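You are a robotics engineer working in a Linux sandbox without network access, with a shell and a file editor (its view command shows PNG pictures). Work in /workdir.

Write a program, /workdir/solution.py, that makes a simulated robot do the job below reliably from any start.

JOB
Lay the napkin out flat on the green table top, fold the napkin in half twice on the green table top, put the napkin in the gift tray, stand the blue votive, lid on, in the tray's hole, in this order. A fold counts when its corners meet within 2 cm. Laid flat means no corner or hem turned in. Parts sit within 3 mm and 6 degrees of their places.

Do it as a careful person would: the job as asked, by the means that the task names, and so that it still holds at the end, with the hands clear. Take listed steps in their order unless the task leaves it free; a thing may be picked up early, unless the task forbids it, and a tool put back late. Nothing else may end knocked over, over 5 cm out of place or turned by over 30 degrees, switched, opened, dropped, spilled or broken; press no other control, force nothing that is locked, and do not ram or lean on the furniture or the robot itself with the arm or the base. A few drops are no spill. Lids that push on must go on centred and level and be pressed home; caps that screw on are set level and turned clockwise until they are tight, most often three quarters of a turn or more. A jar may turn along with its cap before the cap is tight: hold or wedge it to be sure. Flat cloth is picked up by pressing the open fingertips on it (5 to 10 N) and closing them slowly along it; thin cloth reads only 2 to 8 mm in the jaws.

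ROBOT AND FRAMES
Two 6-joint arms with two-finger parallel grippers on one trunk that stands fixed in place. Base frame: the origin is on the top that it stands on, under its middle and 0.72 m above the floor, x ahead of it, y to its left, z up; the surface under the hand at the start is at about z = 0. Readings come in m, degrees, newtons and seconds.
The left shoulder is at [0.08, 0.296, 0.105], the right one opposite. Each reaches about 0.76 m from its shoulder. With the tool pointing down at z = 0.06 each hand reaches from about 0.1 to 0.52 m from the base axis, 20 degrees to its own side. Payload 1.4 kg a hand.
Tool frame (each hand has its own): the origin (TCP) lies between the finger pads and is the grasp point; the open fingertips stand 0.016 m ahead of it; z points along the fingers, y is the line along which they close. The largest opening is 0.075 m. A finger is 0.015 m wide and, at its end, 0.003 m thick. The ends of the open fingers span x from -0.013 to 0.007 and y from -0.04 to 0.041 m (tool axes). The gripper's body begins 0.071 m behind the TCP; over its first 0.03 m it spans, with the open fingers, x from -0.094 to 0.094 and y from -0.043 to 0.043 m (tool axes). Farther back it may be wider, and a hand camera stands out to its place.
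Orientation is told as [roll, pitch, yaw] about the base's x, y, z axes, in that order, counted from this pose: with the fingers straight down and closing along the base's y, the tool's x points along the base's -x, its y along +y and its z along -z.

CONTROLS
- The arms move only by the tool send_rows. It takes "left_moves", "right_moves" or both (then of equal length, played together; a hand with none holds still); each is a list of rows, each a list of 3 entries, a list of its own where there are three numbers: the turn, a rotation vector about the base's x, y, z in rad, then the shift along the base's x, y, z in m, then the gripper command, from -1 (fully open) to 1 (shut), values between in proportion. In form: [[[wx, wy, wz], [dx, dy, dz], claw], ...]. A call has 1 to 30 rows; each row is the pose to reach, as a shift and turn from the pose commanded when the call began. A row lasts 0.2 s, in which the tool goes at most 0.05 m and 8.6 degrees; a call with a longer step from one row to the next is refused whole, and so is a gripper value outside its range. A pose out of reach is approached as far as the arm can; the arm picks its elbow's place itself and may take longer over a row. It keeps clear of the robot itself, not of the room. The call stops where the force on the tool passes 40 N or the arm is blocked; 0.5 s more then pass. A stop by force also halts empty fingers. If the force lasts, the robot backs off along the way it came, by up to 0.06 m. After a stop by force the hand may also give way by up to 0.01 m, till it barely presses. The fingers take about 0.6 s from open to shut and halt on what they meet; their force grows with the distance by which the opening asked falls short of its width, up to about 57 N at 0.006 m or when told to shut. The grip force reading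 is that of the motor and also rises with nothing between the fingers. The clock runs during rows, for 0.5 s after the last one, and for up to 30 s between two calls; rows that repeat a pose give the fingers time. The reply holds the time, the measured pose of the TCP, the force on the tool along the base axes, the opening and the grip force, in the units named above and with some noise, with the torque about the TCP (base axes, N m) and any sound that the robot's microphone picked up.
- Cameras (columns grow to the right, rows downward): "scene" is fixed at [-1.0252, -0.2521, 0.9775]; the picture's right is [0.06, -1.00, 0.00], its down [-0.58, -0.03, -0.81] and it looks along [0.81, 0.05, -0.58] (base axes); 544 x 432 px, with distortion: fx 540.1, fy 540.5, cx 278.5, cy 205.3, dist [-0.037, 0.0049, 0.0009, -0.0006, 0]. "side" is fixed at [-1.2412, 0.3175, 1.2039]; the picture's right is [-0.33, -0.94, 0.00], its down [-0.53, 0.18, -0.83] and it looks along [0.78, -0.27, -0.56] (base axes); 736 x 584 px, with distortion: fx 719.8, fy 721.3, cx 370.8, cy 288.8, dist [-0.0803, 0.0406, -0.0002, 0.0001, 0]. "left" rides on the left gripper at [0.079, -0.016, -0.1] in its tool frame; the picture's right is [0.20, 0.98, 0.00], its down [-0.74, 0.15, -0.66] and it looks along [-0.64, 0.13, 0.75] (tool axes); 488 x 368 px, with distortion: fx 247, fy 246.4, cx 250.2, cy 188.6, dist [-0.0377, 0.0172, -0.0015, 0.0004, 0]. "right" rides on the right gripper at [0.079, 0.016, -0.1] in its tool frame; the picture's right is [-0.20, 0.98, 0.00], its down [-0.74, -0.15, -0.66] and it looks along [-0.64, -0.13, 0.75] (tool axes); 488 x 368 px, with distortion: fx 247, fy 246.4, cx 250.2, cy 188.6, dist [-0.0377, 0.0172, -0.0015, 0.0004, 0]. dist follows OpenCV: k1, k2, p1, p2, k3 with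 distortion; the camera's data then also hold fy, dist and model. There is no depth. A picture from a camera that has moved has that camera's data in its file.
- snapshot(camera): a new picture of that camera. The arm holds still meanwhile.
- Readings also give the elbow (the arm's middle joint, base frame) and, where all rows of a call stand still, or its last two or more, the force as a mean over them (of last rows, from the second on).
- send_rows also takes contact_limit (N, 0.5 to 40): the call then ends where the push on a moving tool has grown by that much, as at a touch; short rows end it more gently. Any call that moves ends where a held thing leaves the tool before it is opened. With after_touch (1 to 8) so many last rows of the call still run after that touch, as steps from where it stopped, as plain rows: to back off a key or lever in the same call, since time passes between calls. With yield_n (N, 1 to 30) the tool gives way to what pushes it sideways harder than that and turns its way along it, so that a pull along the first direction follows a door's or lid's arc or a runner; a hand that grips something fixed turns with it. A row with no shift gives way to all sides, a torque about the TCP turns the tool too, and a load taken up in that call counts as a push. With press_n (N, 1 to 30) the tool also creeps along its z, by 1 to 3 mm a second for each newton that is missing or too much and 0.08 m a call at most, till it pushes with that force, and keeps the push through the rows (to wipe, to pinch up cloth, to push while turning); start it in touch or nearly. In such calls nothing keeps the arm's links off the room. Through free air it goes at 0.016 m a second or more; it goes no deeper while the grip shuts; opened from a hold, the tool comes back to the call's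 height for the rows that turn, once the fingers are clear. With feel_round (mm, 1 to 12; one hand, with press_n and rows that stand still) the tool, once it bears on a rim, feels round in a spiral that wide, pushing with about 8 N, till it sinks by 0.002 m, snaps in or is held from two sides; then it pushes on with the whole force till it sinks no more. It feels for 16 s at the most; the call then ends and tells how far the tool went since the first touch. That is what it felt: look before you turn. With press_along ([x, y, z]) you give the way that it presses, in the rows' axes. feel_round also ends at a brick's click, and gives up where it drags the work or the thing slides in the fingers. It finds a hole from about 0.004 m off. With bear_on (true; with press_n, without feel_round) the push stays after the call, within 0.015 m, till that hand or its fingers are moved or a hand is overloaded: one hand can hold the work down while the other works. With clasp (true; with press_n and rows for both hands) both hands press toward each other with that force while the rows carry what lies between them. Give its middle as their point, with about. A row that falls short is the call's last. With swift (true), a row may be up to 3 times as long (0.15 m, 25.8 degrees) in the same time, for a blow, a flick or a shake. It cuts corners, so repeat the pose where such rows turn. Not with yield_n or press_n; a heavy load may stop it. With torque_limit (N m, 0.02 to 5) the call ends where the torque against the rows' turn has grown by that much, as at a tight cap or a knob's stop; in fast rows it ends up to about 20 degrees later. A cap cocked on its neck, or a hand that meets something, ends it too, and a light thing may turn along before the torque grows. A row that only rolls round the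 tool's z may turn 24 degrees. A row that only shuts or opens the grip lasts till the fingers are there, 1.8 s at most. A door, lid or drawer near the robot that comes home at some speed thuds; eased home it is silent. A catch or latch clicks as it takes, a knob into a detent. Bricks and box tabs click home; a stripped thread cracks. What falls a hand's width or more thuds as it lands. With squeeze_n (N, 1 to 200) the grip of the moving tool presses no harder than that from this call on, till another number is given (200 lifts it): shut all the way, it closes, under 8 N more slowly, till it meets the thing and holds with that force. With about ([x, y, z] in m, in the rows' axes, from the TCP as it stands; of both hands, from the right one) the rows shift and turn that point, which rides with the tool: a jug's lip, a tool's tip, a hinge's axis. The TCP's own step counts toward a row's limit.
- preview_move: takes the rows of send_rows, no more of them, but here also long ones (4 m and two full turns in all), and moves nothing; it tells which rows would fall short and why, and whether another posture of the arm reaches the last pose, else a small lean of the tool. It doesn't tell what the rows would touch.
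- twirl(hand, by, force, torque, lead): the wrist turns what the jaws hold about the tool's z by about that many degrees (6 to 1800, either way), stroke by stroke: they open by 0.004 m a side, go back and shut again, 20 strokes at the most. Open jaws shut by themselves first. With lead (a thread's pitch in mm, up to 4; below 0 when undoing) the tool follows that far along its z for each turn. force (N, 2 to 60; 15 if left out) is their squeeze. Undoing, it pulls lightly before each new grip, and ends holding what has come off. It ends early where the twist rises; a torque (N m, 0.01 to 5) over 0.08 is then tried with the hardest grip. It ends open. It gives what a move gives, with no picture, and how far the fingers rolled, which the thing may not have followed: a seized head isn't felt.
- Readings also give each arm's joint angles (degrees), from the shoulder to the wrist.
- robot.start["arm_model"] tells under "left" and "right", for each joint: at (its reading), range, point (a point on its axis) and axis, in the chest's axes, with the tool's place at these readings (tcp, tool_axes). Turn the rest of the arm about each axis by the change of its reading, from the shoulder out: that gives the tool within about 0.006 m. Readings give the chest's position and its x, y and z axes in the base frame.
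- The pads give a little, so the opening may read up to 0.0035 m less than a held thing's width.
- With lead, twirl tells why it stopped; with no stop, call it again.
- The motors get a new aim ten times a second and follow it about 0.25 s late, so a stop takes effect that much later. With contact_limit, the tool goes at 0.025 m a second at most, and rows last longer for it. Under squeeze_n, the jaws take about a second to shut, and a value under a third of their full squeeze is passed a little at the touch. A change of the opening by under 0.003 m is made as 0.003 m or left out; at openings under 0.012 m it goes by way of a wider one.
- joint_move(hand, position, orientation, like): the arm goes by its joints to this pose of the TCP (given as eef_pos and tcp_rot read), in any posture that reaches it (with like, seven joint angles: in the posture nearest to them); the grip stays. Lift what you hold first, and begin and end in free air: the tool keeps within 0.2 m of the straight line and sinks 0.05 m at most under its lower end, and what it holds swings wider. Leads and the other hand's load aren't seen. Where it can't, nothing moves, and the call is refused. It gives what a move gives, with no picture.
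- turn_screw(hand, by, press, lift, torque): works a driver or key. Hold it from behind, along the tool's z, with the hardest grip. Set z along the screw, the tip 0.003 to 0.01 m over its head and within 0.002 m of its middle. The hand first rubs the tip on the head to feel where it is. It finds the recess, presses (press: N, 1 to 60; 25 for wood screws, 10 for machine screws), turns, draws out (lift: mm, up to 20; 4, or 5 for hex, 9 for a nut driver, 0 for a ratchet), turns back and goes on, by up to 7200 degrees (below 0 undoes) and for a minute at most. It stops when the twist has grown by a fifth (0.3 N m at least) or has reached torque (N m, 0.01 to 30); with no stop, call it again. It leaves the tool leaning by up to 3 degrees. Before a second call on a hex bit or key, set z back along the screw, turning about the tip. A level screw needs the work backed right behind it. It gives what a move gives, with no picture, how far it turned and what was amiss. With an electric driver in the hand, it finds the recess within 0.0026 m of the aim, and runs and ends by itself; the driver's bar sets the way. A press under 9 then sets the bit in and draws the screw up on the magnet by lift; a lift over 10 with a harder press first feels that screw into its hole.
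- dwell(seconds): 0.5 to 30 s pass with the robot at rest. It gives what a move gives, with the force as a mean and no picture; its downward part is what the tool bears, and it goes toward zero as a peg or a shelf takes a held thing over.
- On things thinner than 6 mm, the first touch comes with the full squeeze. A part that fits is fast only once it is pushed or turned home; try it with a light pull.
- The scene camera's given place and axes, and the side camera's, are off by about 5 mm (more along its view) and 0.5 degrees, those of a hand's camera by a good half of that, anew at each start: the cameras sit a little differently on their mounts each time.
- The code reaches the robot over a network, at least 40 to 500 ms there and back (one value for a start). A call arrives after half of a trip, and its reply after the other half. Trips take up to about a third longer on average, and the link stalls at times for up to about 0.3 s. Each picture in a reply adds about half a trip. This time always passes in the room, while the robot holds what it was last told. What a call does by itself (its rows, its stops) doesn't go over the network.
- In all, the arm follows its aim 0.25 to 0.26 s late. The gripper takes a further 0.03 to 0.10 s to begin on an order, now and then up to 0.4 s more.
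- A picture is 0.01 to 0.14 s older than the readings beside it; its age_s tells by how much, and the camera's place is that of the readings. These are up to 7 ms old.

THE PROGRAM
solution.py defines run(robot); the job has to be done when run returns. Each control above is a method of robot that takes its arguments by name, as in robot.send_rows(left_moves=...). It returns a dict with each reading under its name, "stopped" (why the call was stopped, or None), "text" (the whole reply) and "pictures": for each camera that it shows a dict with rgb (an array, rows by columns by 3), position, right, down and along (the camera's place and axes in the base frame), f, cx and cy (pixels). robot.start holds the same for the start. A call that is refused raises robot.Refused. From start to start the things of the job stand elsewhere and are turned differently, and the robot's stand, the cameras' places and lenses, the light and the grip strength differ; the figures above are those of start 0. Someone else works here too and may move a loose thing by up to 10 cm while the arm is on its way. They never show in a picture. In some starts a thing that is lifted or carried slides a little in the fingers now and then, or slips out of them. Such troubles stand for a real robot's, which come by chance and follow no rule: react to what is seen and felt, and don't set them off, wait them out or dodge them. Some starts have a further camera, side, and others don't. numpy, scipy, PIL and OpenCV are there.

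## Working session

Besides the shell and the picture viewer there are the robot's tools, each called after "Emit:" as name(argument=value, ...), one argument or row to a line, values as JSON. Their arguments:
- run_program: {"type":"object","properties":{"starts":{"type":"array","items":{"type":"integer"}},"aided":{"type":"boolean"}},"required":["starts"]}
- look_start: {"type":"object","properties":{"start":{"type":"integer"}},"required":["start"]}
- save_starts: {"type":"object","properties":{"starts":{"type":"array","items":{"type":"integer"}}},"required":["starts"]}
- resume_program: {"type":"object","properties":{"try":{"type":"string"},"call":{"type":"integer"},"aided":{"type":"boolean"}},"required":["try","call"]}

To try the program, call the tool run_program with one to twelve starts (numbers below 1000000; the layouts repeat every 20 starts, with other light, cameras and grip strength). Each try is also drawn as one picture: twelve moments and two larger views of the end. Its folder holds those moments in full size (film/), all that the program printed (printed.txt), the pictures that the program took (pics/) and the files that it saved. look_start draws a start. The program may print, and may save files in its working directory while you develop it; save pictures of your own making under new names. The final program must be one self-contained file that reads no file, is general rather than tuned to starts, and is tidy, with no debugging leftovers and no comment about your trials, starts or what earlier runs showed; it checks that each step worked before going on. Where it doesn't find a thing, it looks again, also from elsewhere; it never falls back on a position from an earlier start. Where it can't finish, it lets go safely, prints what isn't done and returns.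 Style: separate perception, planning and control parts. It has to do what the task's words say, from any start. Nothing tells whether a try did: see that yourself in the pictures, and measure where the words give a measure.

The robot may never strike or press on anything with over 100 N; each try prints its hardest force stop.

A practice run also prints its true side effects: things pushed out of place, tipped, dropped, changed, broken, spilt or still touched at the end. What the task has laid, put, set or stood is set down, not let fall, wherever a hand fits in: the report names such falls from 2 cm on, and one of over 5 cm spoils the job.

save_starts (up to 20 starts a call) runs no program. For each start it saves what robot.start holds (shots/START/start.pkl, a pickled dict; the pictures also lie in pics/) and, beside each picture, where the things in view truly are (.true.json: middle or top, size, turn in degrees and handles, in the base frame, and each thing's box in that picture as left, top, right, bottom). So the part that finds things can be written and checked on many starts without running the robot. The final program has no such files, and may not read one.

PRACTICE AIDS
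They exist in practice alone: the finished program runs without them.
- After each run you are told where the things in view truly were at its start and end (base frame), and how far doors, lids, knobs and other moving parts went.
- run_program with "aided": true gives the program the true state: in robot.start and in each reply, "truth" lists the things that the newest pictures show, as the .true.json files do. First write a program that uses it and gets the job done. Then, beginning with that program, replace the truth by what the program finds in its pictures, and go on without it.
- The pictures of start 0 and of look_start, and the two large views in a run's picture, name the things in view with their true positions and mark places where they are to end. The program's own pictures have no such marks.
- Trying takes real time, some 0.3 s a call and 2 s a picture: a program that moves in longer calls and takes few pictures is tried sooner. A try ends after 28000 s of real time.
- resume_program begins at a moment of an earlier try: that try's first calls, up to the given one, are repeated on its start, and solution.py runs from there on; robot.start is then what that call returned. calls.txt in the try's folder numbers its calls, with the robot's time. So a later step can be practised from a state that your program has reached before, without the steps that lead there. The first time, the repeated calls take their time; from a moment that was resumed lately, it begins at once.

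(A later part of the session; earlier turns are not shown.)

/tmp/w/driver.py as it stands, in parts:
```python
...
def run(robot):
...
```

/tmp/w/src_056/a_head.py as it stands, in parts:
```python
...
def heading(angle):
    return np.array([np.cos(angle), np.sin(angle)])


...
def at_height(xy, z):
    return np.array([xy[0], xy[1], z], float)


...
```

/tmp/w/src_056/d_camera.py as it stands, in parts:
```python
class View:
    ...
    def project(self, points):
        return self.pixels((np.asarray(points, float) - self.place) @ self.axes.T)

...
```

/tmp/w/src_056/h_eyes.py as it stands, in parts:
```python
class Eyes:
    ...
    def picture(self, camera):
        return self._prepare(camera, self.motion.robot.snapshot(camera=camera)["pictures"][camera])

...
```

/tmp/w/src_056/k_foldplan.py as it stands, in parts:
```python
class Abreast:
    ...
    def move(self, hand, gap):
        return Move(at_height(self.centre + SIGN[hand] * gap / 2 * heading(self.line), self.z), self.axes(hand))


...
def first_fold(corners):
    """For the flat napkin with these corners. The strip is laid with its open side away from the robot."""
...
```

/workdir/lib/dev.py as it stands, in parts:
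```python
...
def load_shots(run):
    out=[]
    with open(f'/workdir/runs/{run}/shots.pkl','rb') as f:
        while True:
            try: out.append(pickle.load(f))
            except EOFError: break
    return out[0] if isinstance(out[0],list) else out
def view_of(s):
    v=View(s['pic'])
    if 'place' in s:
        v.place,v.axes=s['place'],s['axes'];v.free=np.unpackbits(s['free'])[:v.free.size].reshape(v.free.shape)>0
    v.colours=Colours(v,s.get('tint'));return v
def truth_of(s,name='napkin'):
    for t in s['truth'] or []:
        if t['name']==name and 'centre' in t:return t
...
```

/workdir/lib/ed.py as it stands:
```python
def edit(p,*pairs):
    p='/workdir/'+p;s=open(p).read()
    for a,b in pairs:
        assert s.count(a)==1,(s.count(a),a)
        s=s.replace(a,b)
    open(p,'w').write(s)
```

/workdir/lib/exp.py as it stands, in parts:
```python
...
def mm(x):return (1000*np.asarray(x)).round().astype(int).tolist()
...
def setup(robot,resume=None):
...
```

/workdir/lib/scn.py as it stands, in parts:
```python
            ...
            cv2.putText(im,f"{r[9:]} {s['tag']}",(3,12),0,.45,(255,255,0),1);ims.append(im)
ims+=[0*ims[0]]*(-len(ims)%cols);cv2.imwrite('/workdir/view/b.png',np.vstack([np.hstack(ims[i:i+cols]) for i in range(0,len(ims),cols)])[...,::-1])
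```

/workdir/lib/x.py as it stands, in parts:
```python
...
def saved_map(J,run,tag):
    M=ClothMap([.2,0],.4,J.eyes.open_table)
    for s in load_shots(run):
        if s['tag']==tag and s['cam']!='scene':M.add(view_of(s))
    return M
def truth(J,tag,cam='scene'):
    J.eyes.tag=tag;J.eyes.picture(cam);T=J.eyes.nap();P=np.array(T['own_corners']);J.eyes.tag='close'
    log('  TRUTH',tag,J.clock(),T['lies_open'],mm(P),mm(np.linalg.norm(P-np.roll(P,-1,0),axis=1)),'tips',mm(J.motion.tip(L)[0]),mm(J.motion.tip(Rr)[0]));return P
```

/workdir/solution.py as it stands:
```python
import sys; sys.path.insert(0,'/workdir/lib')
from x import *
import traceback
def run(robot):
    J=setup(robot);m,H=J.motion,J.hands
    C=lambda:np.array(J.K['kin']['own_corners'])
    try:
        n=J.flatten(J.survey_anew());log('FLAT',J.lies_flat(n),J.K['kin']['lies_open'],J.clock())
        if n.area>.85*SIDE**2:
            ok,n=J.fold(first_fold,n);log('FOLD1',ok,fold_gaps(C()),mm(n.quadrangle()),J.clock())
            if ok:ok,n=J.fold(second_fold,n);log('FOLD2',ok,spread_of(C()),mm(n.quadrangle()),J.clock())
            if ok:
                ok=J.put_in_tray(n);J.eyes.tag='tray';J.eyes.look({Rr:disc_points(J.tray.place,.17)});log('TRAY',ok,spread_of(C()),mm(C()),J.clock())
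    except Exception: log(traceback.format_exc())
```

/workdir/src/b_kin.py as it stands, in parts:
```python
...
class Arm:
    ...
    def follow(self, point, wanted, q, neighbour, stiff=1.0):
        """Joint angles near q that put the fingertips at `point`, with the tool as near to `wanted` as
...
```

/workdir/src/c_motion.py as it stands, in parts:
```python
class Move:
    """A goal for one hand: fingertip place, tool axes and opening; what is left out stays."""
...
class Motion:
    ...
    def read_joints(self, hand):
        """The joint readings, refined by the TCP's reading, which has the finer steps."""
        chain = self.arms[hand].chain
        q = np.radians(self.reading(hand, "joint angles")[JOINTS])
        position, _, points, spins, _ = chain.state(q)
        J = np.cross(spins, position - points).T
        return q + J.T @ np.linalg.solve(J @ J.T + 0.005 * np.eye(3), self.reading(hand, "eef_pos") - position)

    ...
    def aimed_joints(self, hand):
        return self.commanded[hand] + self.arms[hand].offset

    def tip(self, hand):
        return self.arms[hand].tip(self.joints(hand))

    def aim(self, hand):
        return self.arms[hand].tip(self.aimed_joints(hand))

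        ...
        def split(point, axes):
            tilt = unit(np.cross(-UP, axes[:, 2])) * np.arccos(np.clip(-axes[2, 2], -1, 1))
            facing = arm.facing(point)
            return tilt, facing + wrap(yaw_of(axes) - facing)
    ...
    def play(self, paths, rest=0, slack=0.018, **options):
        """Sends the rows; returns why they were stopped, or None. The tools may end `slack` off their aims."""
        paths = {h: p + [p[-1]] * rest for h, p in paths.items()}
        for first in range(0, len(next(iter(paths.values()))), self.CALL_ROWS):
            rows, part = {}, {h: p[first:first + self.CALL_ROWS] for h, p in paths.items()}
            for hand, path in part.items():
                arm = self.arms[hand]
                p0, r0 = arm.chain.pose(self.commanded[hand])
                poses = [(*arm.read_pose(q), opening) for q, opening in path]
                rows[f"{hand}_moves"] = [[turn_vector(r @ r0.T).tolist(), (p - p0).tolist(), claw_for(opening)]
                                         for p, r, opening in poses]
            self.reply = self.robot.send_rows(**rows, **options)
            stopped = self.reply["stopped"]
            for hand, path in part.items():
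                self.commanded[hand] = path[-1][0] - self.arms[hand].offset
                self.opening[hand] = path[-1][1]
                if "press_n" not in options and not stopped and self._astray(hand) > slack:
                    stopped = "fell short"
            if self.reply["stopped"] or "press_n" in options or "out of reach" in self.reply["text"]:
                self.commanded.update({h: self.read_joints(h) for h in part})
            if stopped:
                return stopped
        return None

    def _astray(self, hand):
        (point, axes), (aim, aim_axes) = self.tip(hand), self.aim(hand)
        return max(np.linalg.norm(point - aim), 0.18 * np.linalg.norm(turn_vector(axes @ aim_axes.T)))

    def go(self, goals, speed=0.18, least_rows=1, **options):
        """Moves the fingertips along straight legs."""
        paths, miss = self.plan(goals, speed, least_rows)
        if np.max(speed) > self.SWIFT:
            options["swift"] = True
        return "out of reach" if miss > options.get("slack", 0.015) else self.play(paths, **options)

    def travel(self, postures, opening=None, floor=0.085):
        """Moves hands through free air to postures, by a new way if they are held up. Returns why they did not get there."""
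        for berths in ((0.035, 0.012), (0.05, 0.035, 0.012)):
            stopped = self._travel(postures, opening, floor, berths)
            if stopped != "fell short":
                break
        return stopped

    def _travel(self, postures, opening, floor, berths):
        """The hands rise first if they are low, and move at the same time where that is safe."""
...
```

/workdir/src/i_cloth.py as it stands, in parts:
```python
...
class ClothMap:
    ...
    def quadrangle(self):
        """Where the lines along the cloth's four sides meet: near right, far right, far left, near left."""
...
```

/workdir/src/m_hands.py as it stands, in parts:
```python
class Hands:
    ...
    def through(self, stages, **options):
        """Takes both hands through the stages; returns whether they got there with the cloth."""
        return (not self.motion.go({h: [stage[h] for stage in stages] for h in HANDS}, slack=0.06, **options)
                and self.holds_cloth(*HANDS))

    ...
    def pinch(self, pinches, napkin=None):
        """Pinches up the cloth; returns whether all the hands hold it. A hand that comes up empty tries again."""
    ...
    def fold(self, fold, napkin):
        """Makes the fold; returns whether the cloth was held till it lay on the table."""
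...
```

View /workdir/view/a.png

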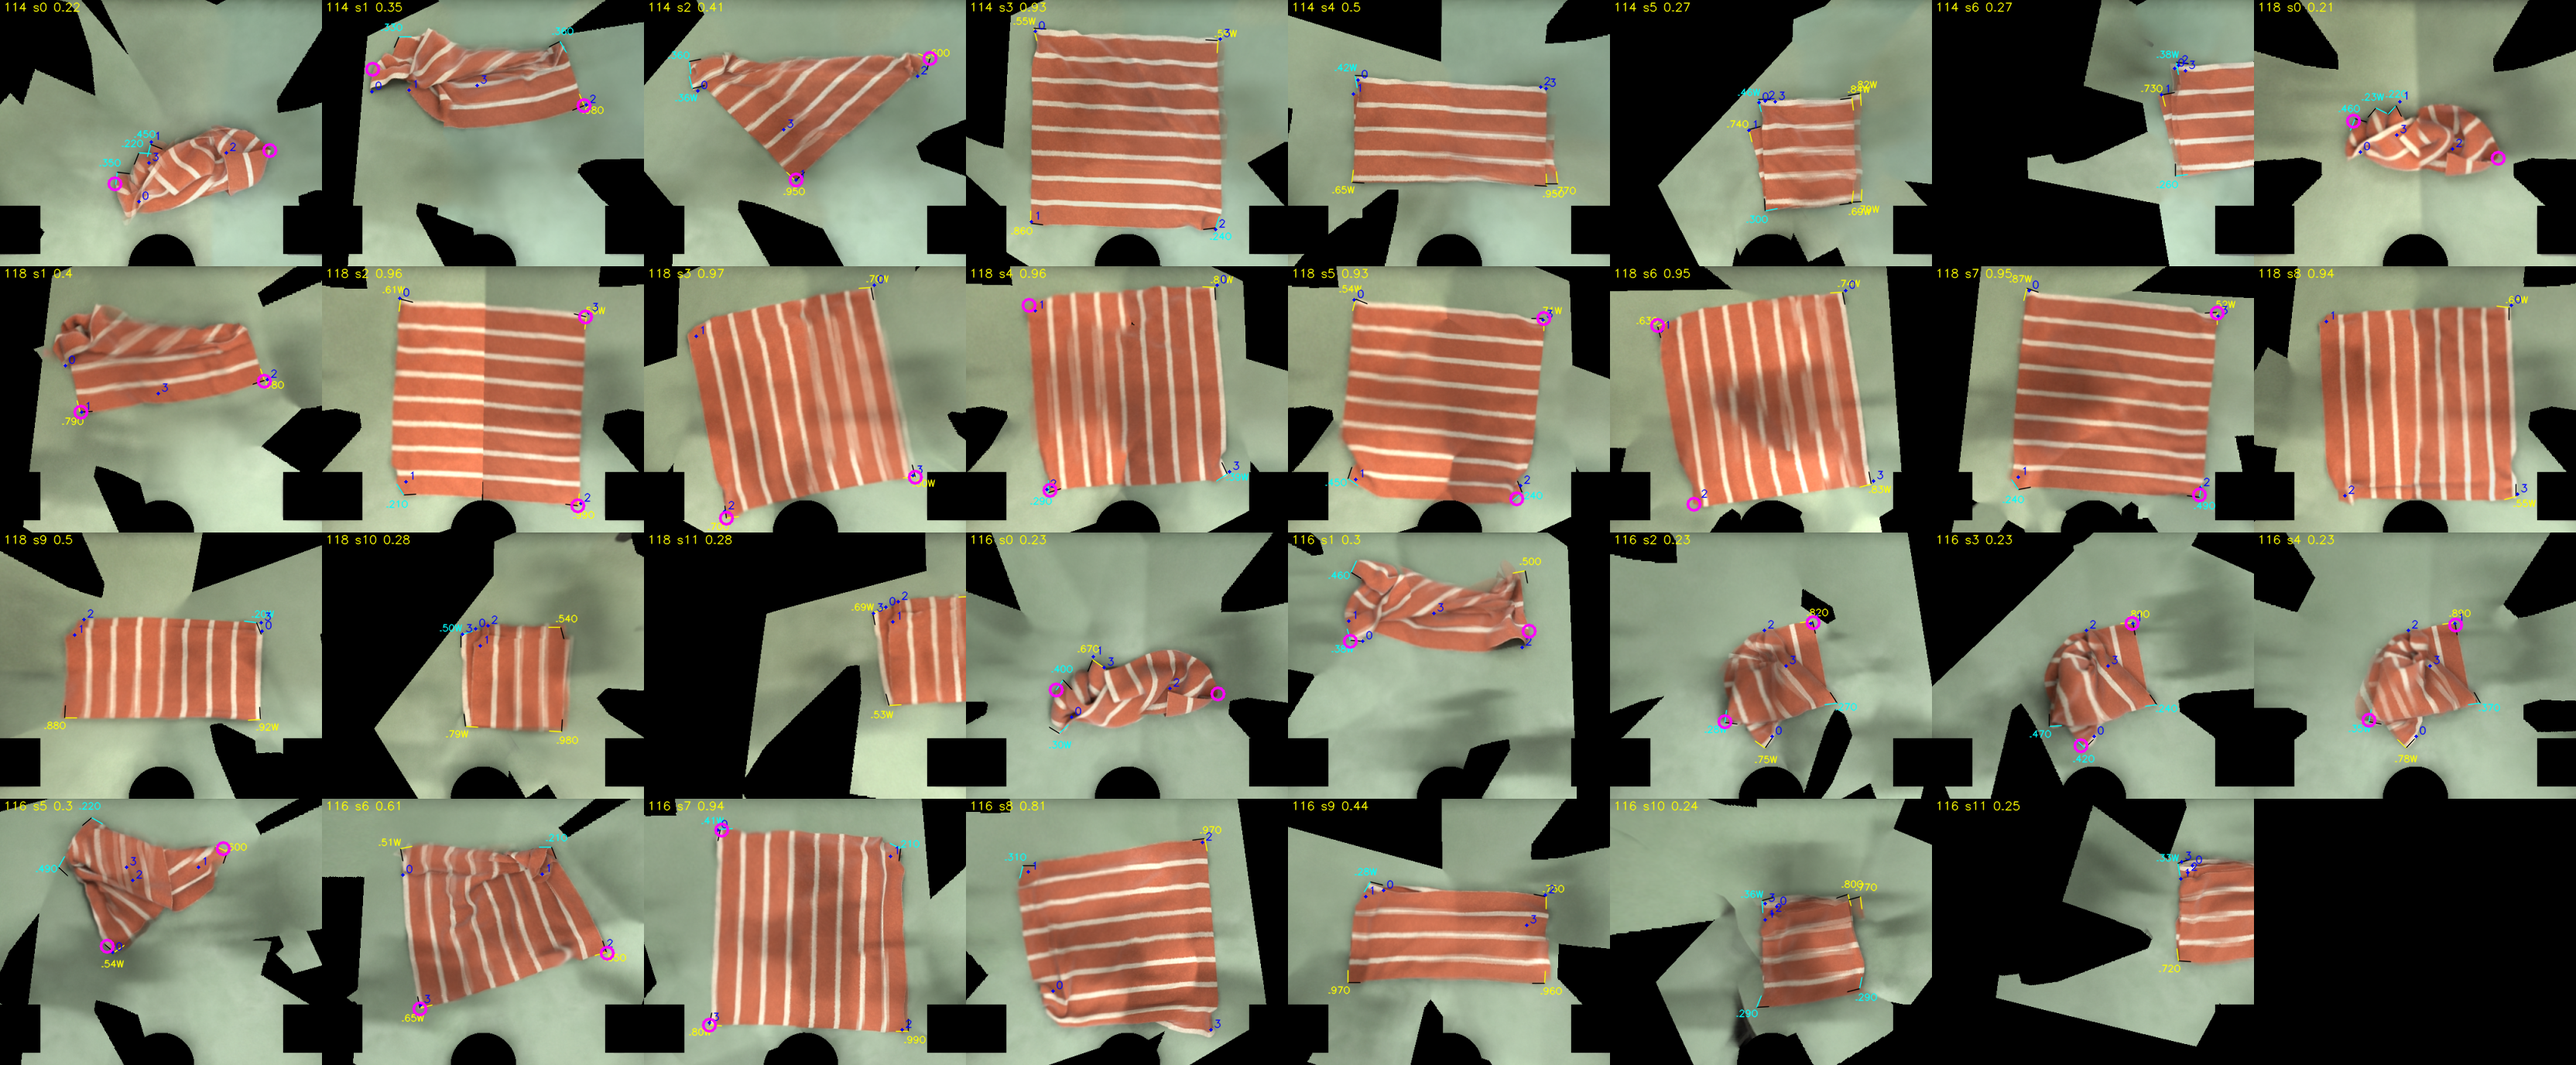

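```bash
cd /workdir; ls runs | tr '\n' ' ' | cut -c1-3000; echo; cat runs/022_start4/solution.py | head -60; cat lib/sv.py | head -36
```

```text
003_start0 004_start0 005_start0 005_start3 005_start8 006_start0 006_start1 006_start2 006_start3 006_start4 006_start5 006_start6 006_start7 007_start0 008_start0 008_start1 008_start2 008_start3 008_start4 008_start5 008_start6 008_start7 009_start0 009_start1 009_start2 009_start3 009_start4 009_start5 010_start4 011_start4 012_start4 013_start0 013_start1 013_start2 013_start3 013_start4 013_start5 014_start4 015_start4 016_start4 017_start4 018_start4 019_start4 020_start4 021_start4 022_start4 023_start4 024_start4 025_start4 026_start4 027_start4 028_start4 029_start4 030_start4 031_start4 032_start4 033_start4 034_start4 035_start4 036_start4 037_start4 038_start4 039_start4 040_start0 040_start10 040_start6 040_start9 041_start0 041_start1 041_start13 041_start15 041_start3 041_start4 041_start7 041_start9 042_start4 043_start4 044_start4 045_start4 046_start4 047_start4 048_start4 049_start4 050_start4 051_start4 052_start4 053_start4 054_start106 054_start107 054_start108 054_start109 054_start110 054_start111 055_start0 055_start1 055_start2 055_start3 055_start4 056_start111 056_start112 056_start114 056_start116 056_start117 056_start118 057_start114 058_start111 058_start112 058_start114 058_start116 058_start117 058_start118 

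import sys; sys.path.insert(0,'/workdir/lib')
from x import *
def run(robot):
    J=setup(robot,'013_start4');m,e,H=J.motion,J.eyes,J.hands;e.tag='close';h=L
    def axs(y,l):return turn(R(y)*UP)@TOOL_DOWN@turn([0,R(l),0])
    for name,y,l in (('diag',-135,38),('edge',0,-38)):
        P=np.array(e.nap()['own_corners']) if name!='diag' else None
        corner=np.array([.370,.163]) if P is None else P[2,:2]+([.01,0] if np.linalg.norm(P[2]-P[1])<.298 else [0,0])
        ax=axs(y,l);hold=Hold(corner,R(-135),0,.011);yaw=R(y)
        a,b=hold.open_place(yaw),hold.shut_place(yaw);log(name,a,b)
        q,ok=m.arms[h].reach(tip_over(a,.004,ax),ax[None]);q,_=m.arms[h].follow(tip_over(a,.07,ax),ax,q[0],m.balls(Rr));m.travel({h:q},.036,floor=.06)
        m.go({h:[Move(tip_over(a,.02,ax),ax),Move(tip_over(a,.006,ax))]},speed=.12,least_rows=2);say(m,h,'down');shot(J,'down',h)
        press(J,{h:[Move(m.aim(h)[0]+at_height(b-a,0)*s,opening=.036*(1-s)) for s in(.5,1)]},6);say(m,h,'pinched')
        out=unit(a-b)
        m.go({h:Move(tip_over(b+.02*out,.035,ax))},speed=.1);say(m,h,'lifted');shot(J,'lifted',h)
        m.go({h:[Move(tip_over(b+.02*out,.014,ax)),Move(tip_over(b,.005,ax))]},speed=.06);shot(J,'low',h)
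        press(J,{h:[Move(m.aim(h)[0]+at_height(out*.027*s,0),opening=.054*s) for s in(.4,.7,1)]},3);say(m,h,'released')
        m.go({h:Move(m.aim(h)[0]+UP*.09,opening=.075)});P=shot(J,'after',h);log((1000*np.linalg.norm(P-np.roll(P,1,0),axis=1)).round())
"""sv.py RUNPREFIX starts [cols] [scale] [first last]: sheet of the surveys as mosaics, with the holds chosen"""
import sys,re;sys.path.insert(0,'/workdir/lib')
from cview import *
def mosaic(M):
    num=0;den=0
    for v in M.views:
        d=cv2.distanceTransform(v.seen.astype(np.uint8),cv2.DIST_L2,3)
        w=(np.minimum(d,25)/25)**3*(v.view.place[2]/np.linalg.norm(v.points-v.view.place,axis=-1))**4
        im=v.layer(v.view.rgb).astype(np.float32);t=v.table
        im=im*(150/np.median(im[t].mean(-1))) if t.sum()>100 else im
        num=num+im*w[...,None];den=den+w
    return np.clip(num/np.maximum(den,1e-9)[...,None],0,255).astype(np.uint8)
def draw_map(M,T=None,holds=(),sc=.8,box=[.0,.43,-.26,.26],corners=None):
    g=M.views[0];im=cv2.resize(mosaic(M),None,fx=sc,fy=sc,interpolation=cv2.INTER_AREA if sc<1 else cv2.INTER_CUBIC)
    im=np.ascontiguousarray(im.transpose(1,0,2)[::-1,::-1]);N=im.shape[0]
    def px(p): q=(np.asarray(p[:2])-g.origin)/g.CELL*sc;return (int(N-1-q[1]),int(N-1-q[0]))
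    for c in M.corners() if corners is None else corners:
        if c.score<.2:continue
        col=(255,255,0) if c.score>.5 else (0,255,255)
        for k,s in enumerate(c.sides): cv2.line(im,px(c.point),px(c.point+s*.02),(0,0,0) if k==c.hemmed_side else col,1,cv2.LINE_AA)
        cv2.putText(im,f"{c.score:.2f}{'W' if c.hem else 'O'}"[1:],tuple(np.add(px(c.point-c.inward*.018),[-16,4]).tolist()),0,.4,col,1,cv2.LINE_AA)
    if T:
        for k,p in enumerate(T['own_corners']):
            q=px(p);cv2.circle(im,q,2,(0,0,255),-1);cv2.putText(im,f'{k}',(q[0]+4,q[1]-3),0,.45,(0,0,255),1,cv2.LINE_AA)
    for p in holds:cv2.circle(im,px(p),8,(255,0,255),2,cv2.LINE_AA)
    a,b=px([box[1],box[3]]),px([box[0],box[2]]);return im[max(a[1],0):b[1],max(a[0],0):b[0]]
def surveys(run):
    S=load_shots(run);tags=[]
    for s in S:
        if s['tag'] not in tags and re.fullmatch(r's\d+',s['tag']):tags.append(s['tag'])
    for t in tags:
        ss=[s for s in S if s['tag']==t and s['cam']!='scene'];M=ClothMap([.2,0],.36,FE.open_table)
        for s in ss:M.add(view_of(s))
        yield t,M,ss
if __name__=='__main__':
    run=sys.argv[1];ims=[];lab=[];a=sys.argv[3:];cols=int(a[0]) if a else 4;sc=float(a[1]) if len(a)>1 else .8
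```

```bash
cd /workdir; cat runs/058_start118/log.txt | cut -c1-190; cat src/h_eyes.py
```

```text
SURVEY s0 t5 #4 views 2 area 0.22 [108, 206, 85, 241] 0.21 0.46O1:- 0.23W0:- 0.22O1:1
    true [[184, 88, 1], [266, 24, 11], [190, -61, 37], [212, 29, 38]] [104, 117, 93, 75] 149
SPREAD pp promise 0.52 whole 0 trail -1 cost 2.05 [[174, -134], [234, 100]] askew [0, -15]
   pinch l t18 #9 [206, 75] lean -8 yaw -55 tip [200, 65, 4] 0.003 OK
   pinch r t18 #9 [193, -102] lean 16 yaw -40 tip [187, -86, 3] 0.0016 OK
   stretch True [-24, 224, -1] [0.0, -2.2, -2.0] [0.2, 1.4, -1.7]
   hang [[7, 108, 307], [87, 97, 180], [77, -155, 235], [90, 3, 210]] gap 224 0.003 0.0016
SURVEY s1 t50 #20 views 3 area 0.41 [89, 314, 163, 336] 0.4 0.98O1:2 0.79O0:1
    true [[269, 154, 1], [194, 128, 1], [247, -172, 1], [224, 5, 2]] [79, 305, 178, 156] 327
SPREAD CC promise 1.39 whole 1 trail 1 cost 0.28 [[194, 130], [245, -167]] askew [0, 0]
   EMPTY left [205, 95, 3] 0.0 [-0.5, 2.6, 8.9]
   EMPTY right [243, -131, 3] 0.0 [-0.2, -2.9, 8.7]
   pinch l t69 #30 [208, 103] lean 0 yaw 4 tip [212, 83, 3] 0.0016 OK
   pinch r t69 #30 [246, -139] lean -8 yaw 18 tip [244, -116, 4] 0.0019 OK
   stretch False [15, 221, -3] [0.4, -4.5, 0.3] [-1.1, 3.0, -3.0]
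   hang [[243, 157, 40], [224, 88, 282], [203, -100, 293], [212, -120, 34]] gap 204 0.0016 0.0019
SURVEY s2 t90 #39 views 2 area 0.98 [311, 305, 311, 307] 0.96 0.99O1:2 0.61W1:0 0.56W0:3 0.21O0:-
    true [[378, 135, 1], [82, 125, 1], [47, -158, 3], [354, -170, 1]] [296, 285, 307, 306] 442
SPREAD CC promise 1.35 whole 1 trail 1 cost 3.33 [[43, -153], [348, -166]] askew [0, 30]
   EMPTY left [83, -156, 11] 0.0 [-1.1, 0.9, 7.0]
   pinch l t111 #48 [71, -148] lean -31 yaw -97 tip [93, -153, 10] 0.0019 OK
   pinch r t111 #48 [332, -145] lean 16 yaw 115 tip [331, -155, 2] 0.0019 OK
   stretch False [-17, 256, 1] [0.0, -1.0, 1.8] [0.9, 0.7, 3.2]
   hang [[252, -105, 12], [211, 172, 83], [193, 115, 279], [230, -117, 293]] gap 248 0.0019 0.0019
   travel: ['left'] fell short
   travel: ['left'] fell short
SURVEY s3 t144 #63 views 4 area 0.99 [314, 306, 314, 306] 0.97 0.70W1:0 0.70O1:2 0.60W0:3
    true [[399, -112, 1], [317, 176, 1], [34, 129, 4], [92, -174, 2]] [299, 287, 309, 313] 437
SPREAD CC promise 1.23 whole 1 trail 1 cost 1.23 [[23, 127], [90, -178]] askew [0, 15]
   pinch l t158 #68 [43, 99] lean 8 yaw 5 tip [37, 98, 6] 0.0022 OK
   pinch r t158 #68 [95, -140] lean 16 yaw 21 tip [79, -138, 5] 0.0016 OK
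   stretch False [-9, 239, 4] [0.0, -1.0, 1.8] [0.2, 0.3, 0.1]
   hang [[237, -156, 34], [236, 134, 57], [223, 119, 302], [242, -110, 292]] gap 230 0.0022 0.0016
SURVEY s4 t182 #79 views 3 area 0.98 [317, 307, 314, 303] 0.96 0.81W1:0 0.39W0:3 0.29O0:2
    true [[399, -145, 1], [358, 148, 1], [70, 130, 2], [98, -166, 1]] [296, 289, 297, 302] 429
SPREAD CC promise 0.77 whole 1 trail 1 cost 4.32 [[367, 158], [68, 125]] askew [-30, 0]
   EMPTY left [328, 153, 2] 0.0 [0.4, 0.6, 6.8]
   EMPTY left [318, 138, 2] 0.0 [2.1, 0.7, 6.7]
   pinch l t211 #92 [336, 143] lean 31 yaw -115 tip [315, 133, 2] 0.0016 OK
   pinch r t211 #92 [95, 118] lean -38 yaw 95 tip [110, 134, 9] 0.0016 OK
   stretch True [15, 203, 4] [-0.8, 0.1, -1.8] [0.2, 0.7, -3.2]
   hang [[273, 132, 34], [227, 84, 289], [215, -102, 276], [217, -150, 59]] gap 206 0.0016 0.0016
SURVEY s5 t238 #103 views 3 area 0.96 [306, 315, 314, 298] 0.93 0.71W0:3 0.54W1:0 0.45O1:1 0.24O0:2
    true [[376, 153, 1], [86, 151, 1], [76, -116, 1], [343, -152, 8]] [290, 267, 270, 307] 403
SPREAD CC promise 0.90 whole 1 trail 1 cost 2.24 [[55, -109], [346, -153]] askew [0, 30]
   pinch l t258 #109 [83, -101] lean -24 yaw -97 tip [94, -113, 8] 0.0016 OK
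   pinch r t258 #109 [319, -135] lean 16 yaw 119 tip [315, -148, 2] 0.0016 OK
   stretch False [-3, 247, 4] [2.3, -1.7, 2.2] [-0.7, 2.5, 0.7]
   hang [[258, -119, 27], [226, 169, 63], [208, 119, 271], [228, -126, 289]] gap 242 0.0016 0.0016
SURVEY s6 t284 #120 views 3 area 0.98 [316, 308, 317, 301] 0.95 0.83W0:3 0.74W1:0 0.63O0:1 0.17O0:2
    true [[391, -120, 1], [326, 177, 1], [53, 118, 1], [83, -166, 5]] [304, 279, 286, 311] 420
SPREAD CC promise 0.80 whole 1 trail 1 cost 2.54 [[334, 183], [46, 124]] askew [-30, 0]
   pinch l t298 #125 [317, 157] lean 16 yaw -109 tip [313, 173, 2] 0.0016 OK
   pinch r t298 #125 [75, 119] lean -24 yaw 100 tip [86, 129, 7] 0.0019 OK
   stretch False [17, 244, -1] [-0.9, -3.3, 1.1] [-1.7, 3.0, 1.8]
   hang [[256, 118, 27], [231, 109, 296], [211, -113, 274], [228, -156, 43]] gap 233 0.0016 0.0019
SURVEY s7 t325 #136 views 3 area 0.99 [305, 314, 312, 311] 0.95 0.87W1:0 0.52W0:3 0.49O1:- 0.24O0:-
    true [[391, 103, 1], [89, 121, 1], [72, -173, 1], [350, -202, 9]] [303, 294, 280, 308] 422
SPREAD CC promise 1.03 whole 1 trail 1 cost 3.87 [[61, -172], [355, -201]] askew [0, 30]
   EMPTY right [319, -200, 2] 0.0 [0.9, -1.4, 6.8]
   pinch l t350 #146 [89, -165] lean -38 yaw -95 tip [102, -183, 11] 0.0016 OK
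   pinch r t350 #146 [324, -188] lean 24 yaw 119 tip [305, -185, 2] 0.0019 OK
   stretch True [-8, 208, -4] [-1.3, -0.8, -2.6] [0.6, 0.7, -2.1]
   hang [[251, -148, 47], [228, 132, 50], [226, 95, 294], [216, -128, 281]] gap 210 0.0016 0.0019
SURVEY s8 t382 #157 views 3 area 0.97 [318, 310, 299, 304] 0.94 0.68W1:0 0.55W0:3
    true [[367, -155, 1], [341, 143, 1], [60, 113, 1], [62, -165, 11]] [299, 283, 278, 305] 416
FLAT False 0.94 t382 #157
FOLD t382 #157
   pinch l t400 #162 [205, 131] lean -14 yaw -88 tip [207, 131, 4] 0.0019 OK
   pinch r t400 #162 [214, -140] lean -14 yaw 92 tip [214, -135, 4] 0.0016 OK
 fold done True t410 #166
SURVEY s9 t419 #171 views 3 area 0.52 [157, 317, 164, 312] 0.5 0.92W0:- 0.88O1:- 0.20W1:3 0.10O0:2
    true [[271, -163, 5], [264, 139, 6], [290, 125, 5], [284, -162, 1]] [302, 30, 287, 14] 302
FOLD1 True [30, 13] [[131, -155], [288, -163], [295, 154], [131, 156]] t419 #171
FOLD t419 #171
   layers t443 #178 [267, -3] tip [268, -1, 11] 0.0024 53.4 True
   pinch l t452 #181 [147, 1] lean 0 yaw 178 tip [148, 3, 4] 0.0022 OK
 fold done True t461 #185
SURVEY s10 t468 #190 views 3 area 0.28 [164, 173, 164, 159] 0.28 0.98O0:- 0.79W1:- 0.54O1:- 0.53W0:3 0.14O0:2
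    true [[274, 12, 2], [247, 5, 8], [280, -8, 11], [266, 33, 6]] [29, 36, 44, 23] 43
FOLD2 True 43 [[115, -128], [279, -138], [280, 35], [116, 31]] t468 #190
   found tray t474 #193 [208, -669, -1] tip [164, -653, 312] 0.0751 lid [24, -724, 15] 0 dle [35, -573, 27] 0
SURVEY s11 t506 #203 views 2 area 0.28 [169, 173, 169, 153] 0.28 0.94O0:- 0.80O1:- 0.69W0:3 0.53W1:- 0.04O0:2
    true [[309, -130, 2], [286, -142, 9], [318, -150, 11], [299, -111, 6]] [27, 33, 44, 22] 43
DELIVER t514 #204
   pinch r t522 #208 [225, -269] lean 0 yaw -89 tip [246, -265, 1] 0.0035 OK
 deliver done True t532 #212
TRAY True 42 [[273, -651, 6], [254, -664, 14], [287, -668, 15], [264, -633, 11]] t536 #214
class Eyes:
    """Takes pictures and hands them on with true camera poses, colours and the robot masked out."""

    def __init__(self, motion, start):
        self.motion = motion
        self.tints = {}
        self.scene = self._prepare("scene", start["pictures"]["scene"])
        extent = table_extent(self.scene, self.scene.colours)
        self.room = Room(extent[1] - 0.02, [arm.chain.foot for arm in motion.arms.values()])
        self.cameras = {}
        for hand, arm in motion.arms.items():
            arm.room = self.room
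            self.cameras[hand] = HandCamera(View(start["pictures"][hand]), *arm.chain.pose(motion.read_joints(hand)))
        self.calibration = Calibration(motion.arms, self.cameras, extent)
        for hand in HANDS:
            self._prepare(hand, start["pictures"][hand])

    def _prepare(self, camera, picture):
        view, motion = View(picture), self.motion
        if camera in HANDS:
            opening = float(motion.reading(camera, "opening"))
            view.free = self.cameras[camera].free_pixels(opening)
        view.colours = Colours(view, self.tints.get(camera, self.tints.get("scene")))
        self.tints[camera] = view.colours.tint
        if camera in HANDS:
            q = self.calibration.joints_of(camera, motion.read_joints(camera), view)
            self.calibration.add_picture(camera, q, opening, view, view.colours)
            if len(self.calibration.sightings) > 2:
                self.room.table_back = self.calibration.extent[1]
        for hand, arm in motion.arms.items():
            seen = arm.chain.ball_link < (3 if hand == camera else 6)
            view.cover_balls(arm.chain.state(motion.joints(hand), arm.base)[4][seen], arm.chain.ball_radius[seen])
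        return view

    def picture(self, camera):
        return self._prepare(camera, self.motion.robot.snapshot(camera=camera)["pictures"][camera])

    def look(self, targets, **wishes):
        """Takes each hand to where it sees its targets well, and returns their views."""
        motion = self.motion
        postures = {h: motion.aimed_joints(h) for h in HANDS}
        for hand, points in targets.items():
            neighbour = motion.arms[OTHER[hand]].balls(postures[OTHER[hand]])
            postures[hand] = best_lookout(motion.arms[hand], self.cameras[hand], points, motion.joints(hand), neighbour, **wishes)
        motion.travel({h: postures[h] for h in targets}, FULL_OPENING)
        return [self.picture(h) for h in targets]

    def open_table(self, points, eye):
        """Which points lie on the table, and are not hidden from `eye` by the mast or the arms' feet."""
        x, y = points[..., 0], points[..., 1]
        x0, x1, y0, y1 = self.calibration.extent
        free = (x > x0 + 0.005) & (x < x1 - 0.005) & (y > y0 + 0.005) & (y < y1 - 0.005)
        for arm in self.motion.arms.values():
            free &= (np.abs(x - arm.chain.foot[0]) > 0.039) | (np.abs(y - arm.chain.foot[1]) > 0.104)
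        for z in (0.0, 0.02, 0.04):
            shadow = eye[:2] * z / (z - eye[2])
            free &= np.hypot(x - shadow[0], y - shadow[1]) > (Room.MAST_FOOT_RADIUS + 0.003) * eye[2] / (eye[2] - z)
        return free
```

```bash
cd /workdir; cat > lib/hv.py <<'E'
import sys; sys.path.insert(0,'/workdir/lib')
from dev import *
# usage: hv.py cols scale run[:tagprefix] ...   crops of hand pictures round the fingertips
cols,sc=int(sys.argv[1]),float(sys.argv[2]);ims=[]
for a in sys.argv[3:]:
    r,_,sel=a.partition(':')
    for s in load_shots(r):
        if s['cam'] in HANDS and s['tag'].startswith(tuple(sel.split(','))):
            im=cv2.getRectSubPix(s['pic']['rgb'],(220,170),(250.,190.));im=cv2.resize(im,None,fx=sc,fy=sc,interpolation=cv2.INTER_CUBIC)
            T=truth_of(s);v=view_of(s)
            for i,p in enumerate(T['own_corners'] if T else []):
                u=((v.project(np.array(p))-[140.5,105.5])*sc)
                if np.all(np.abs(u)<2000):cv2.circle(im,tuple(u.astype(int).tolist()),2,(0,0,255),-1)
            cv2.putText(im,f"{r[9:]} {s['tag']} {s['cam'][0]} t{s['state']['clock']:.0f}",(3,12),0,.45,(255,255,0),1);ims.append(im)
ims+=[0*ims[0]]*(-len(ims)%cols);cv2.imwrite('/workdir/view/b.png',np.vstack([np.hstack(ims[i:i+cols]) for i in range(0,len(ims),cols)])[...,::-1])
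E
python lib/hv.py 5 1.5 058_start118:empty 058_start114:empty 058_start116:empty 058_start117:empty 058_start112:empty 058_start111:empty
```

```text
(no output)
```

View /workdir/view/b.png

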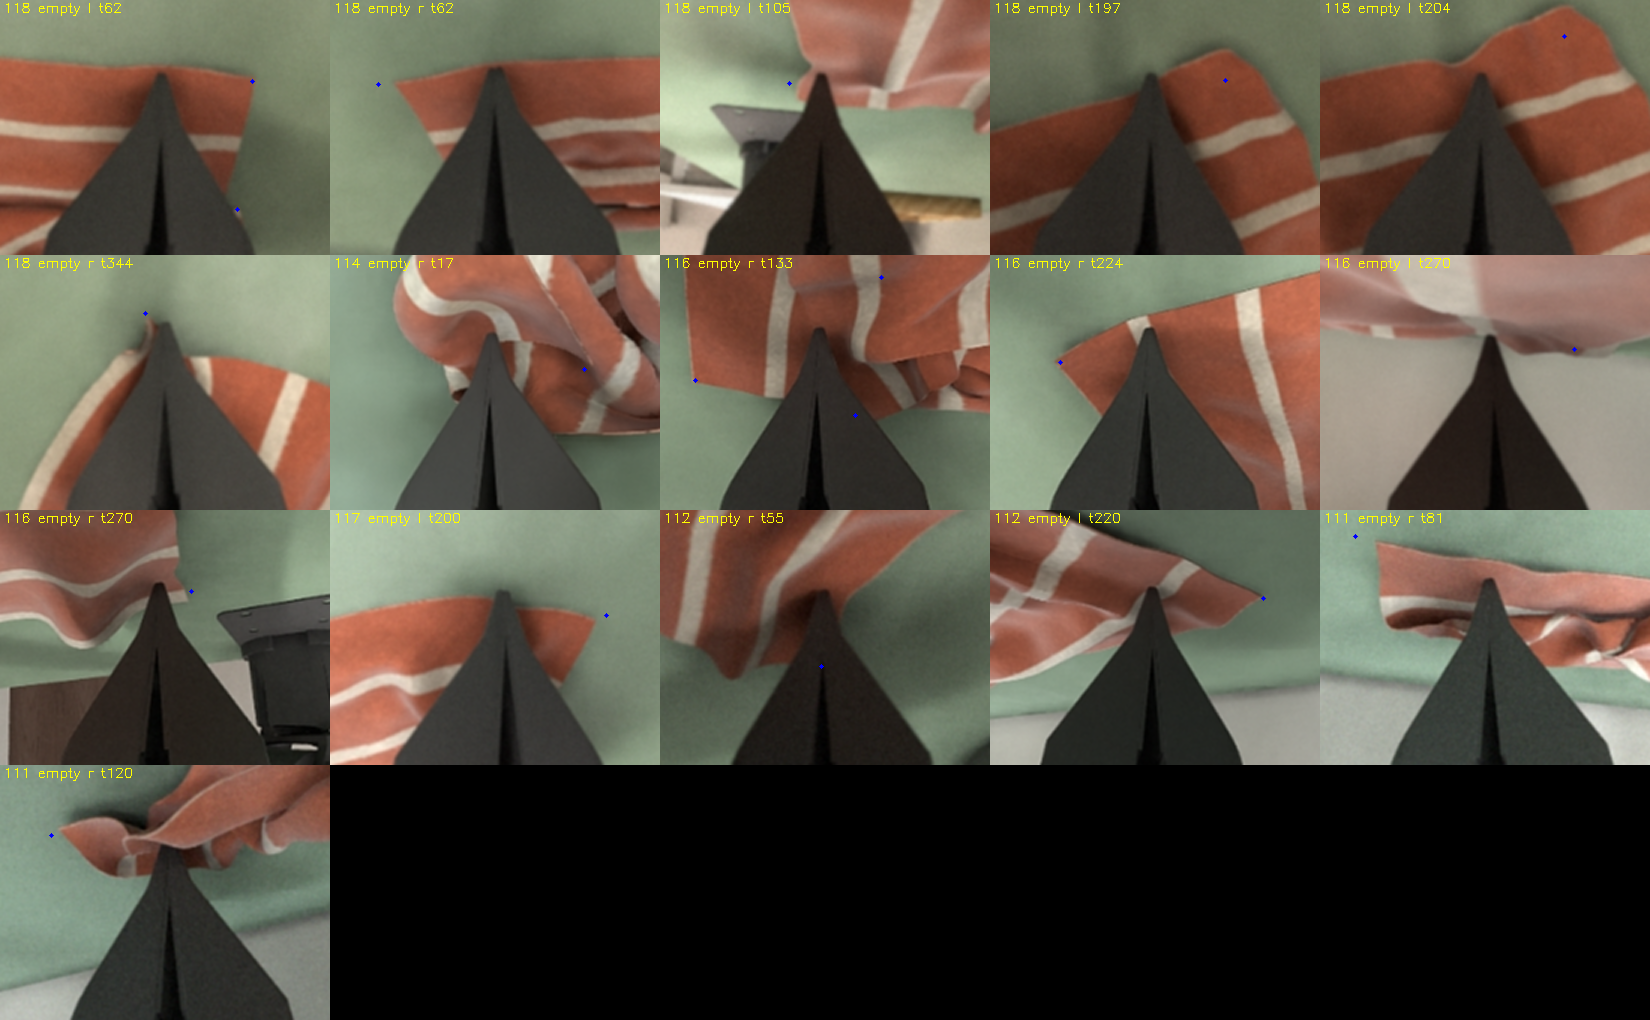

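```bash
cd /workdir; cat > lib/pv.py <<'E'
import sys; sys.path.insert(0,'/workdir/lib')
from dev import *
# usage: pv.py cols size run[:tag,tag] ...   hand pictures cropped to the napkin
cols,n=int(sys.argv[1]),int(sys.argv[2]);ims=[]
for a in sys.argv[3:]:
    r,_,sel=a.partition(':')
    for s in load_shots(r):
        if s['cam'] in HANDS and any(s['tag']==t or t.endswith('*') and s['tag'].startswith(t[:-1]) for t in sel.split(',')):
            v=view_of(s);T=truth_of(s);k=(v.colours.red>.5)&v.free;k=ndimage.binary_opening(k,iterations=2)
            if k.sum()<500:continue
            ys,xs=np.nonzero(k);c=np.array([xs.min()+xs.max(),ys.min()+ys.max()])/2;w=int(max(np.ptp(xs),np.ptp(ys))+24)
            im=cv2.resize(cv2.getRectSubPix(s['pic']['rgb'],(w,w),tuple(map(float,c))),(n,n),interpolation=cv2.INTER_CUBIC)
            for i,p in enumerate(T['own_corners'] if T else []):
                u=(v.project(np.array(p))-c+w/2)*n/w
                if np.all(np.abs(u)<2000):q=tuple(u.astype(int).tolist());cv2.circle(im,q,2,(0,0,255),-1);cv2.putText(im,str(i),(q[0]+3,q[1]-3),0,.45,(0,0,255),1)
            cv2.putText(im,f"{r[:3]} {r[9:]} {s['tag']} {s['cam'][0]}",(3,12),0,.45,(255,255,0),1);ims.append(im)
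ims+=[0*ims[0]]*(-len(ims)%cols);cv2.imwrite('/workdir/view/b.png',np.vstack([np.hstack(ims[i:i+cols]) for i in range(0,len(ims),cols)])[...,::-1])
E
python lib/pv.py 4 450 058_start114:s3,s4,s5 058_start118:s10
```

```text
(no output)
```

View /workdir/view/b.png

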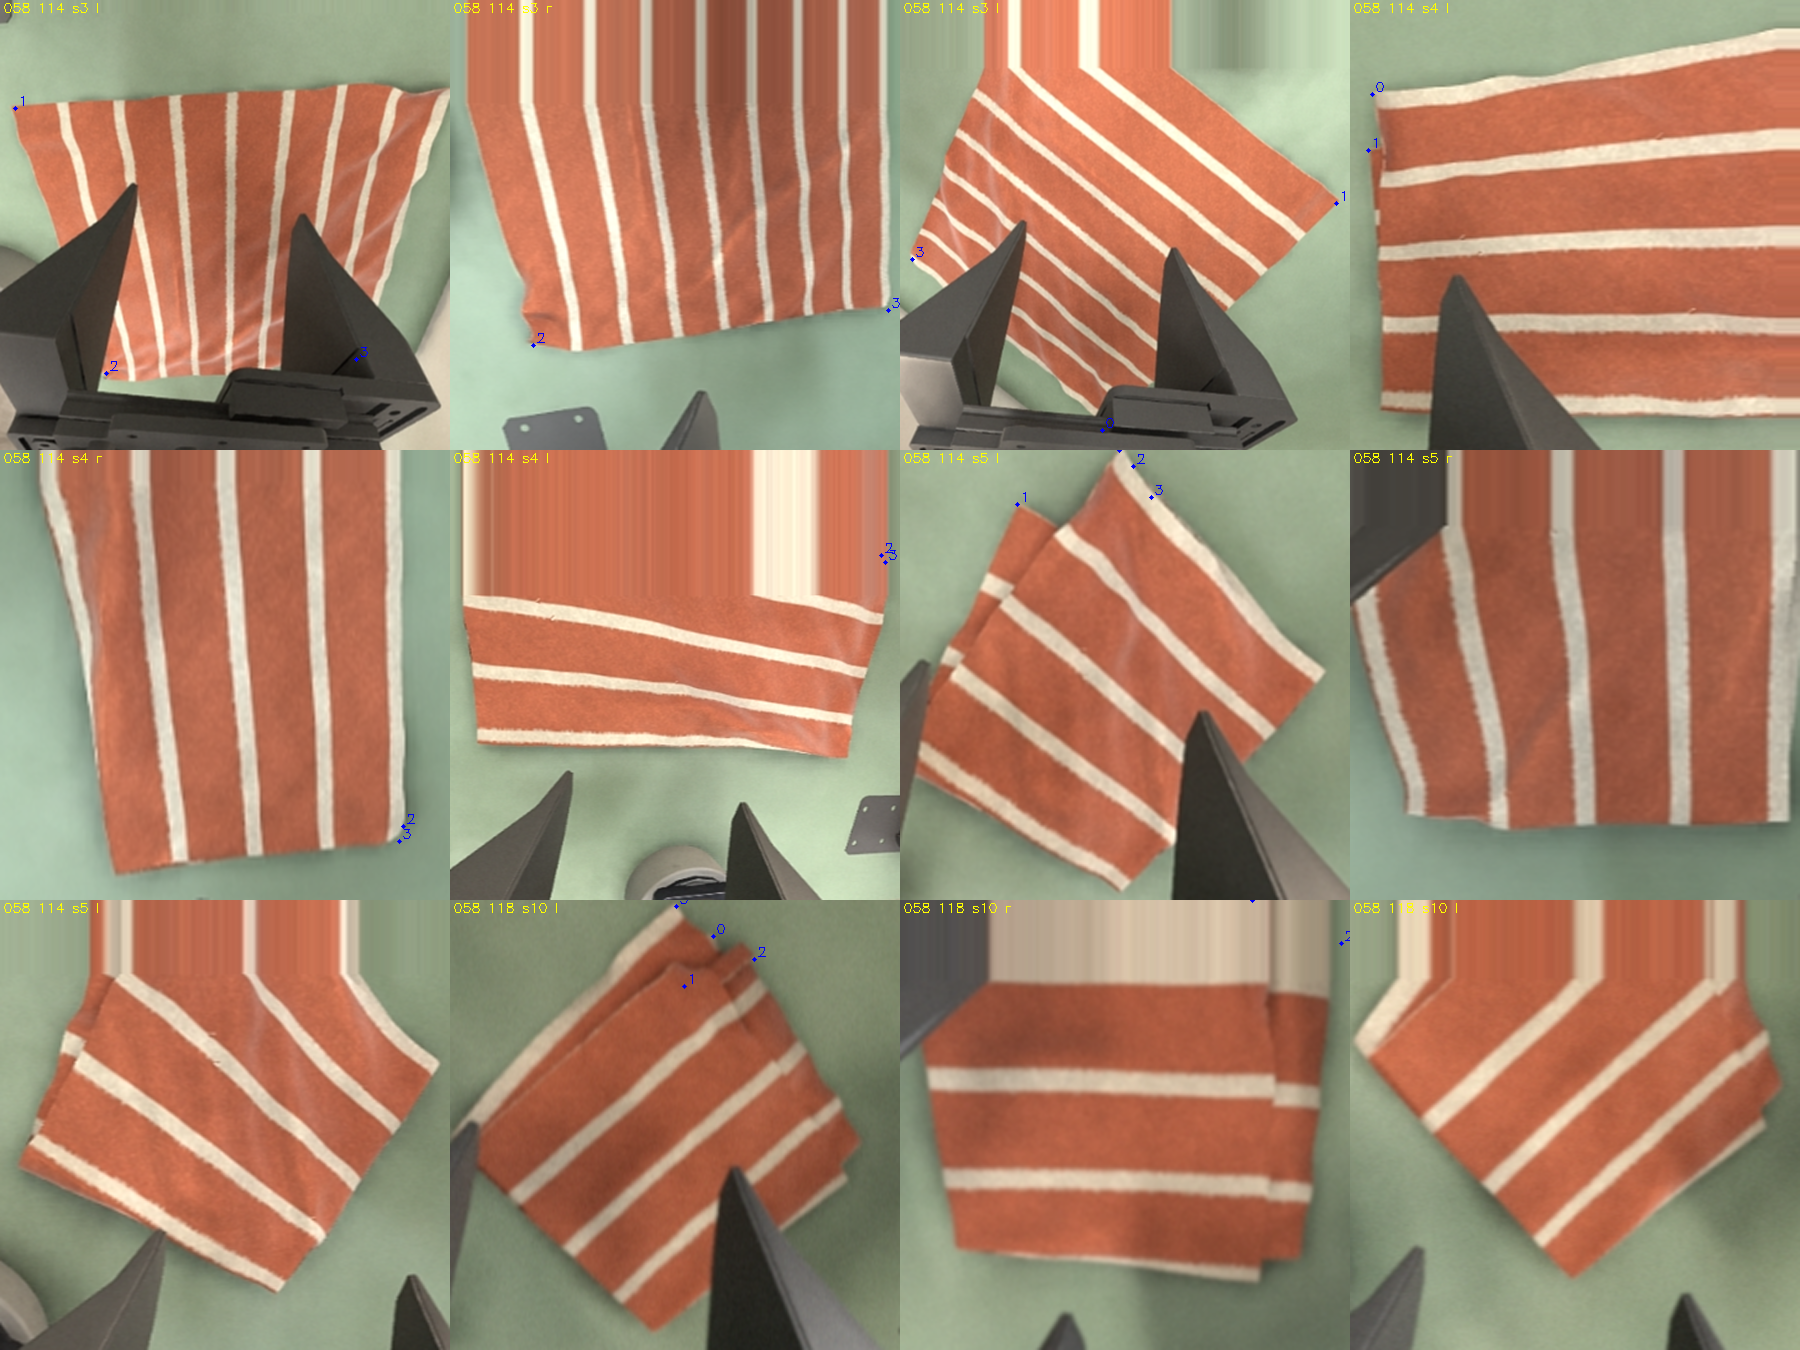

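```bash
cd /workdir; cp -r src /tmp/w/src_058
python - <<'E'
import sys;sys.path.insert(0,'lib')
from ed import edit
edit('src/c_motion.py',
('''            if self.reply["stopped"] or "press_n" in options or "out of reach" in self.reply["text"]:
                self.commanded.update({h: self.read_joints(h) for h in part})
''','''                if self.reply["stopped"] or "out of reach" in self.reply["text"]:
                    self.commanded[hand] = self.read_joints(hand)
                elif "press_n" in options:
                    self._keep_height(hand)
'''),
('''            if stopped:
                return stopped
        return None

''','''            if stopped:
                return stopped
        return None

    def _keep_height(self, hand):
        """A press leaves the command at the height where the tool has come to bear."""
        arm, (point, axes) = self.arms[hand], self.aim(hand)
        q = arm.follow(at_height(point, self.tip(hand)[0][2]), axes, self.aimed_joints(hand), None)[0]
        self.commanded[hand] = q - arm.offset

'''),
('''            stopped = self._travel(postures, opening, floor, berths)
''','''            stopped = self._travel(postures, opening, floor, berths)
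            self.commanded.update({h: self.read_joints(h) for h in postures if self._astray(h) > 0.006})
'''))
E
cat > solution.py <<'E'
import sys; sys.path.insert(0,'/workdir/lib')
from x import *
def run(robot):
    J=setup(robot,'058_start114');m,H,e=J.motion,J.hands,J.eyes;J.diagnose=False
    def look(tag):
        e.tag=tag;e.picture(L);truth(J,tag,Rr);log('      aim',mm(m.aim(L)[0]),mm(m.aim(Rr)[0]),m.reply['left_opening'],m.reply['right_opening'])
    nap=saved_map(J,'058_start114','s3');fold=first_fold(nap.quadrangle());log(mm(nap.quadrangle()))
    H.pinch(fold.pinches);look('f1pinch')
    gap=H.gap()+.006
    lift,lay=([{h:s.move(h,gap) for h in HANDS} for s in st] for st in (fold.lift,fold.lay))
    H.through(lift,speed=.13,rest=2);look('f1hang')
    H.through(lay,speed=.15);look('f1laid')
    back=at_height(-heading(fold.trail),0)
    m.go({h:Move(m.aim(h)[0]+.012*back,opening=.025) for h in HANDS},least_rows=4);look('f1open')
    m.go({h:[Move(m.aim(h)[0]+.025*back+UP*z) for z in (.003,.06)] for h in HANDS},speed=.1);look('f1up')
E
grep -n "" runs/058_start114/calls.txt | sed -n 57,70p | cut -c1-150
```

```text
57:57 124.4 s snapshot
58:58 129.3 s send_rows
59:59 129.5 s snapshot
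60:60 135.0 s send_rows
61:61 135.2 s snapshot
62:62 135.7 s snapshot
63:63 137.7 s send_rows
64:64 142.2 s send_rows
65:65 145.4 s send_rows
66:66 147.9 s send_rows
67:67 149.4 s send_rows
68:68 151.2 s send_rows
69:69 157.0 s send_rows
70:70 157.2 s snapshot
```

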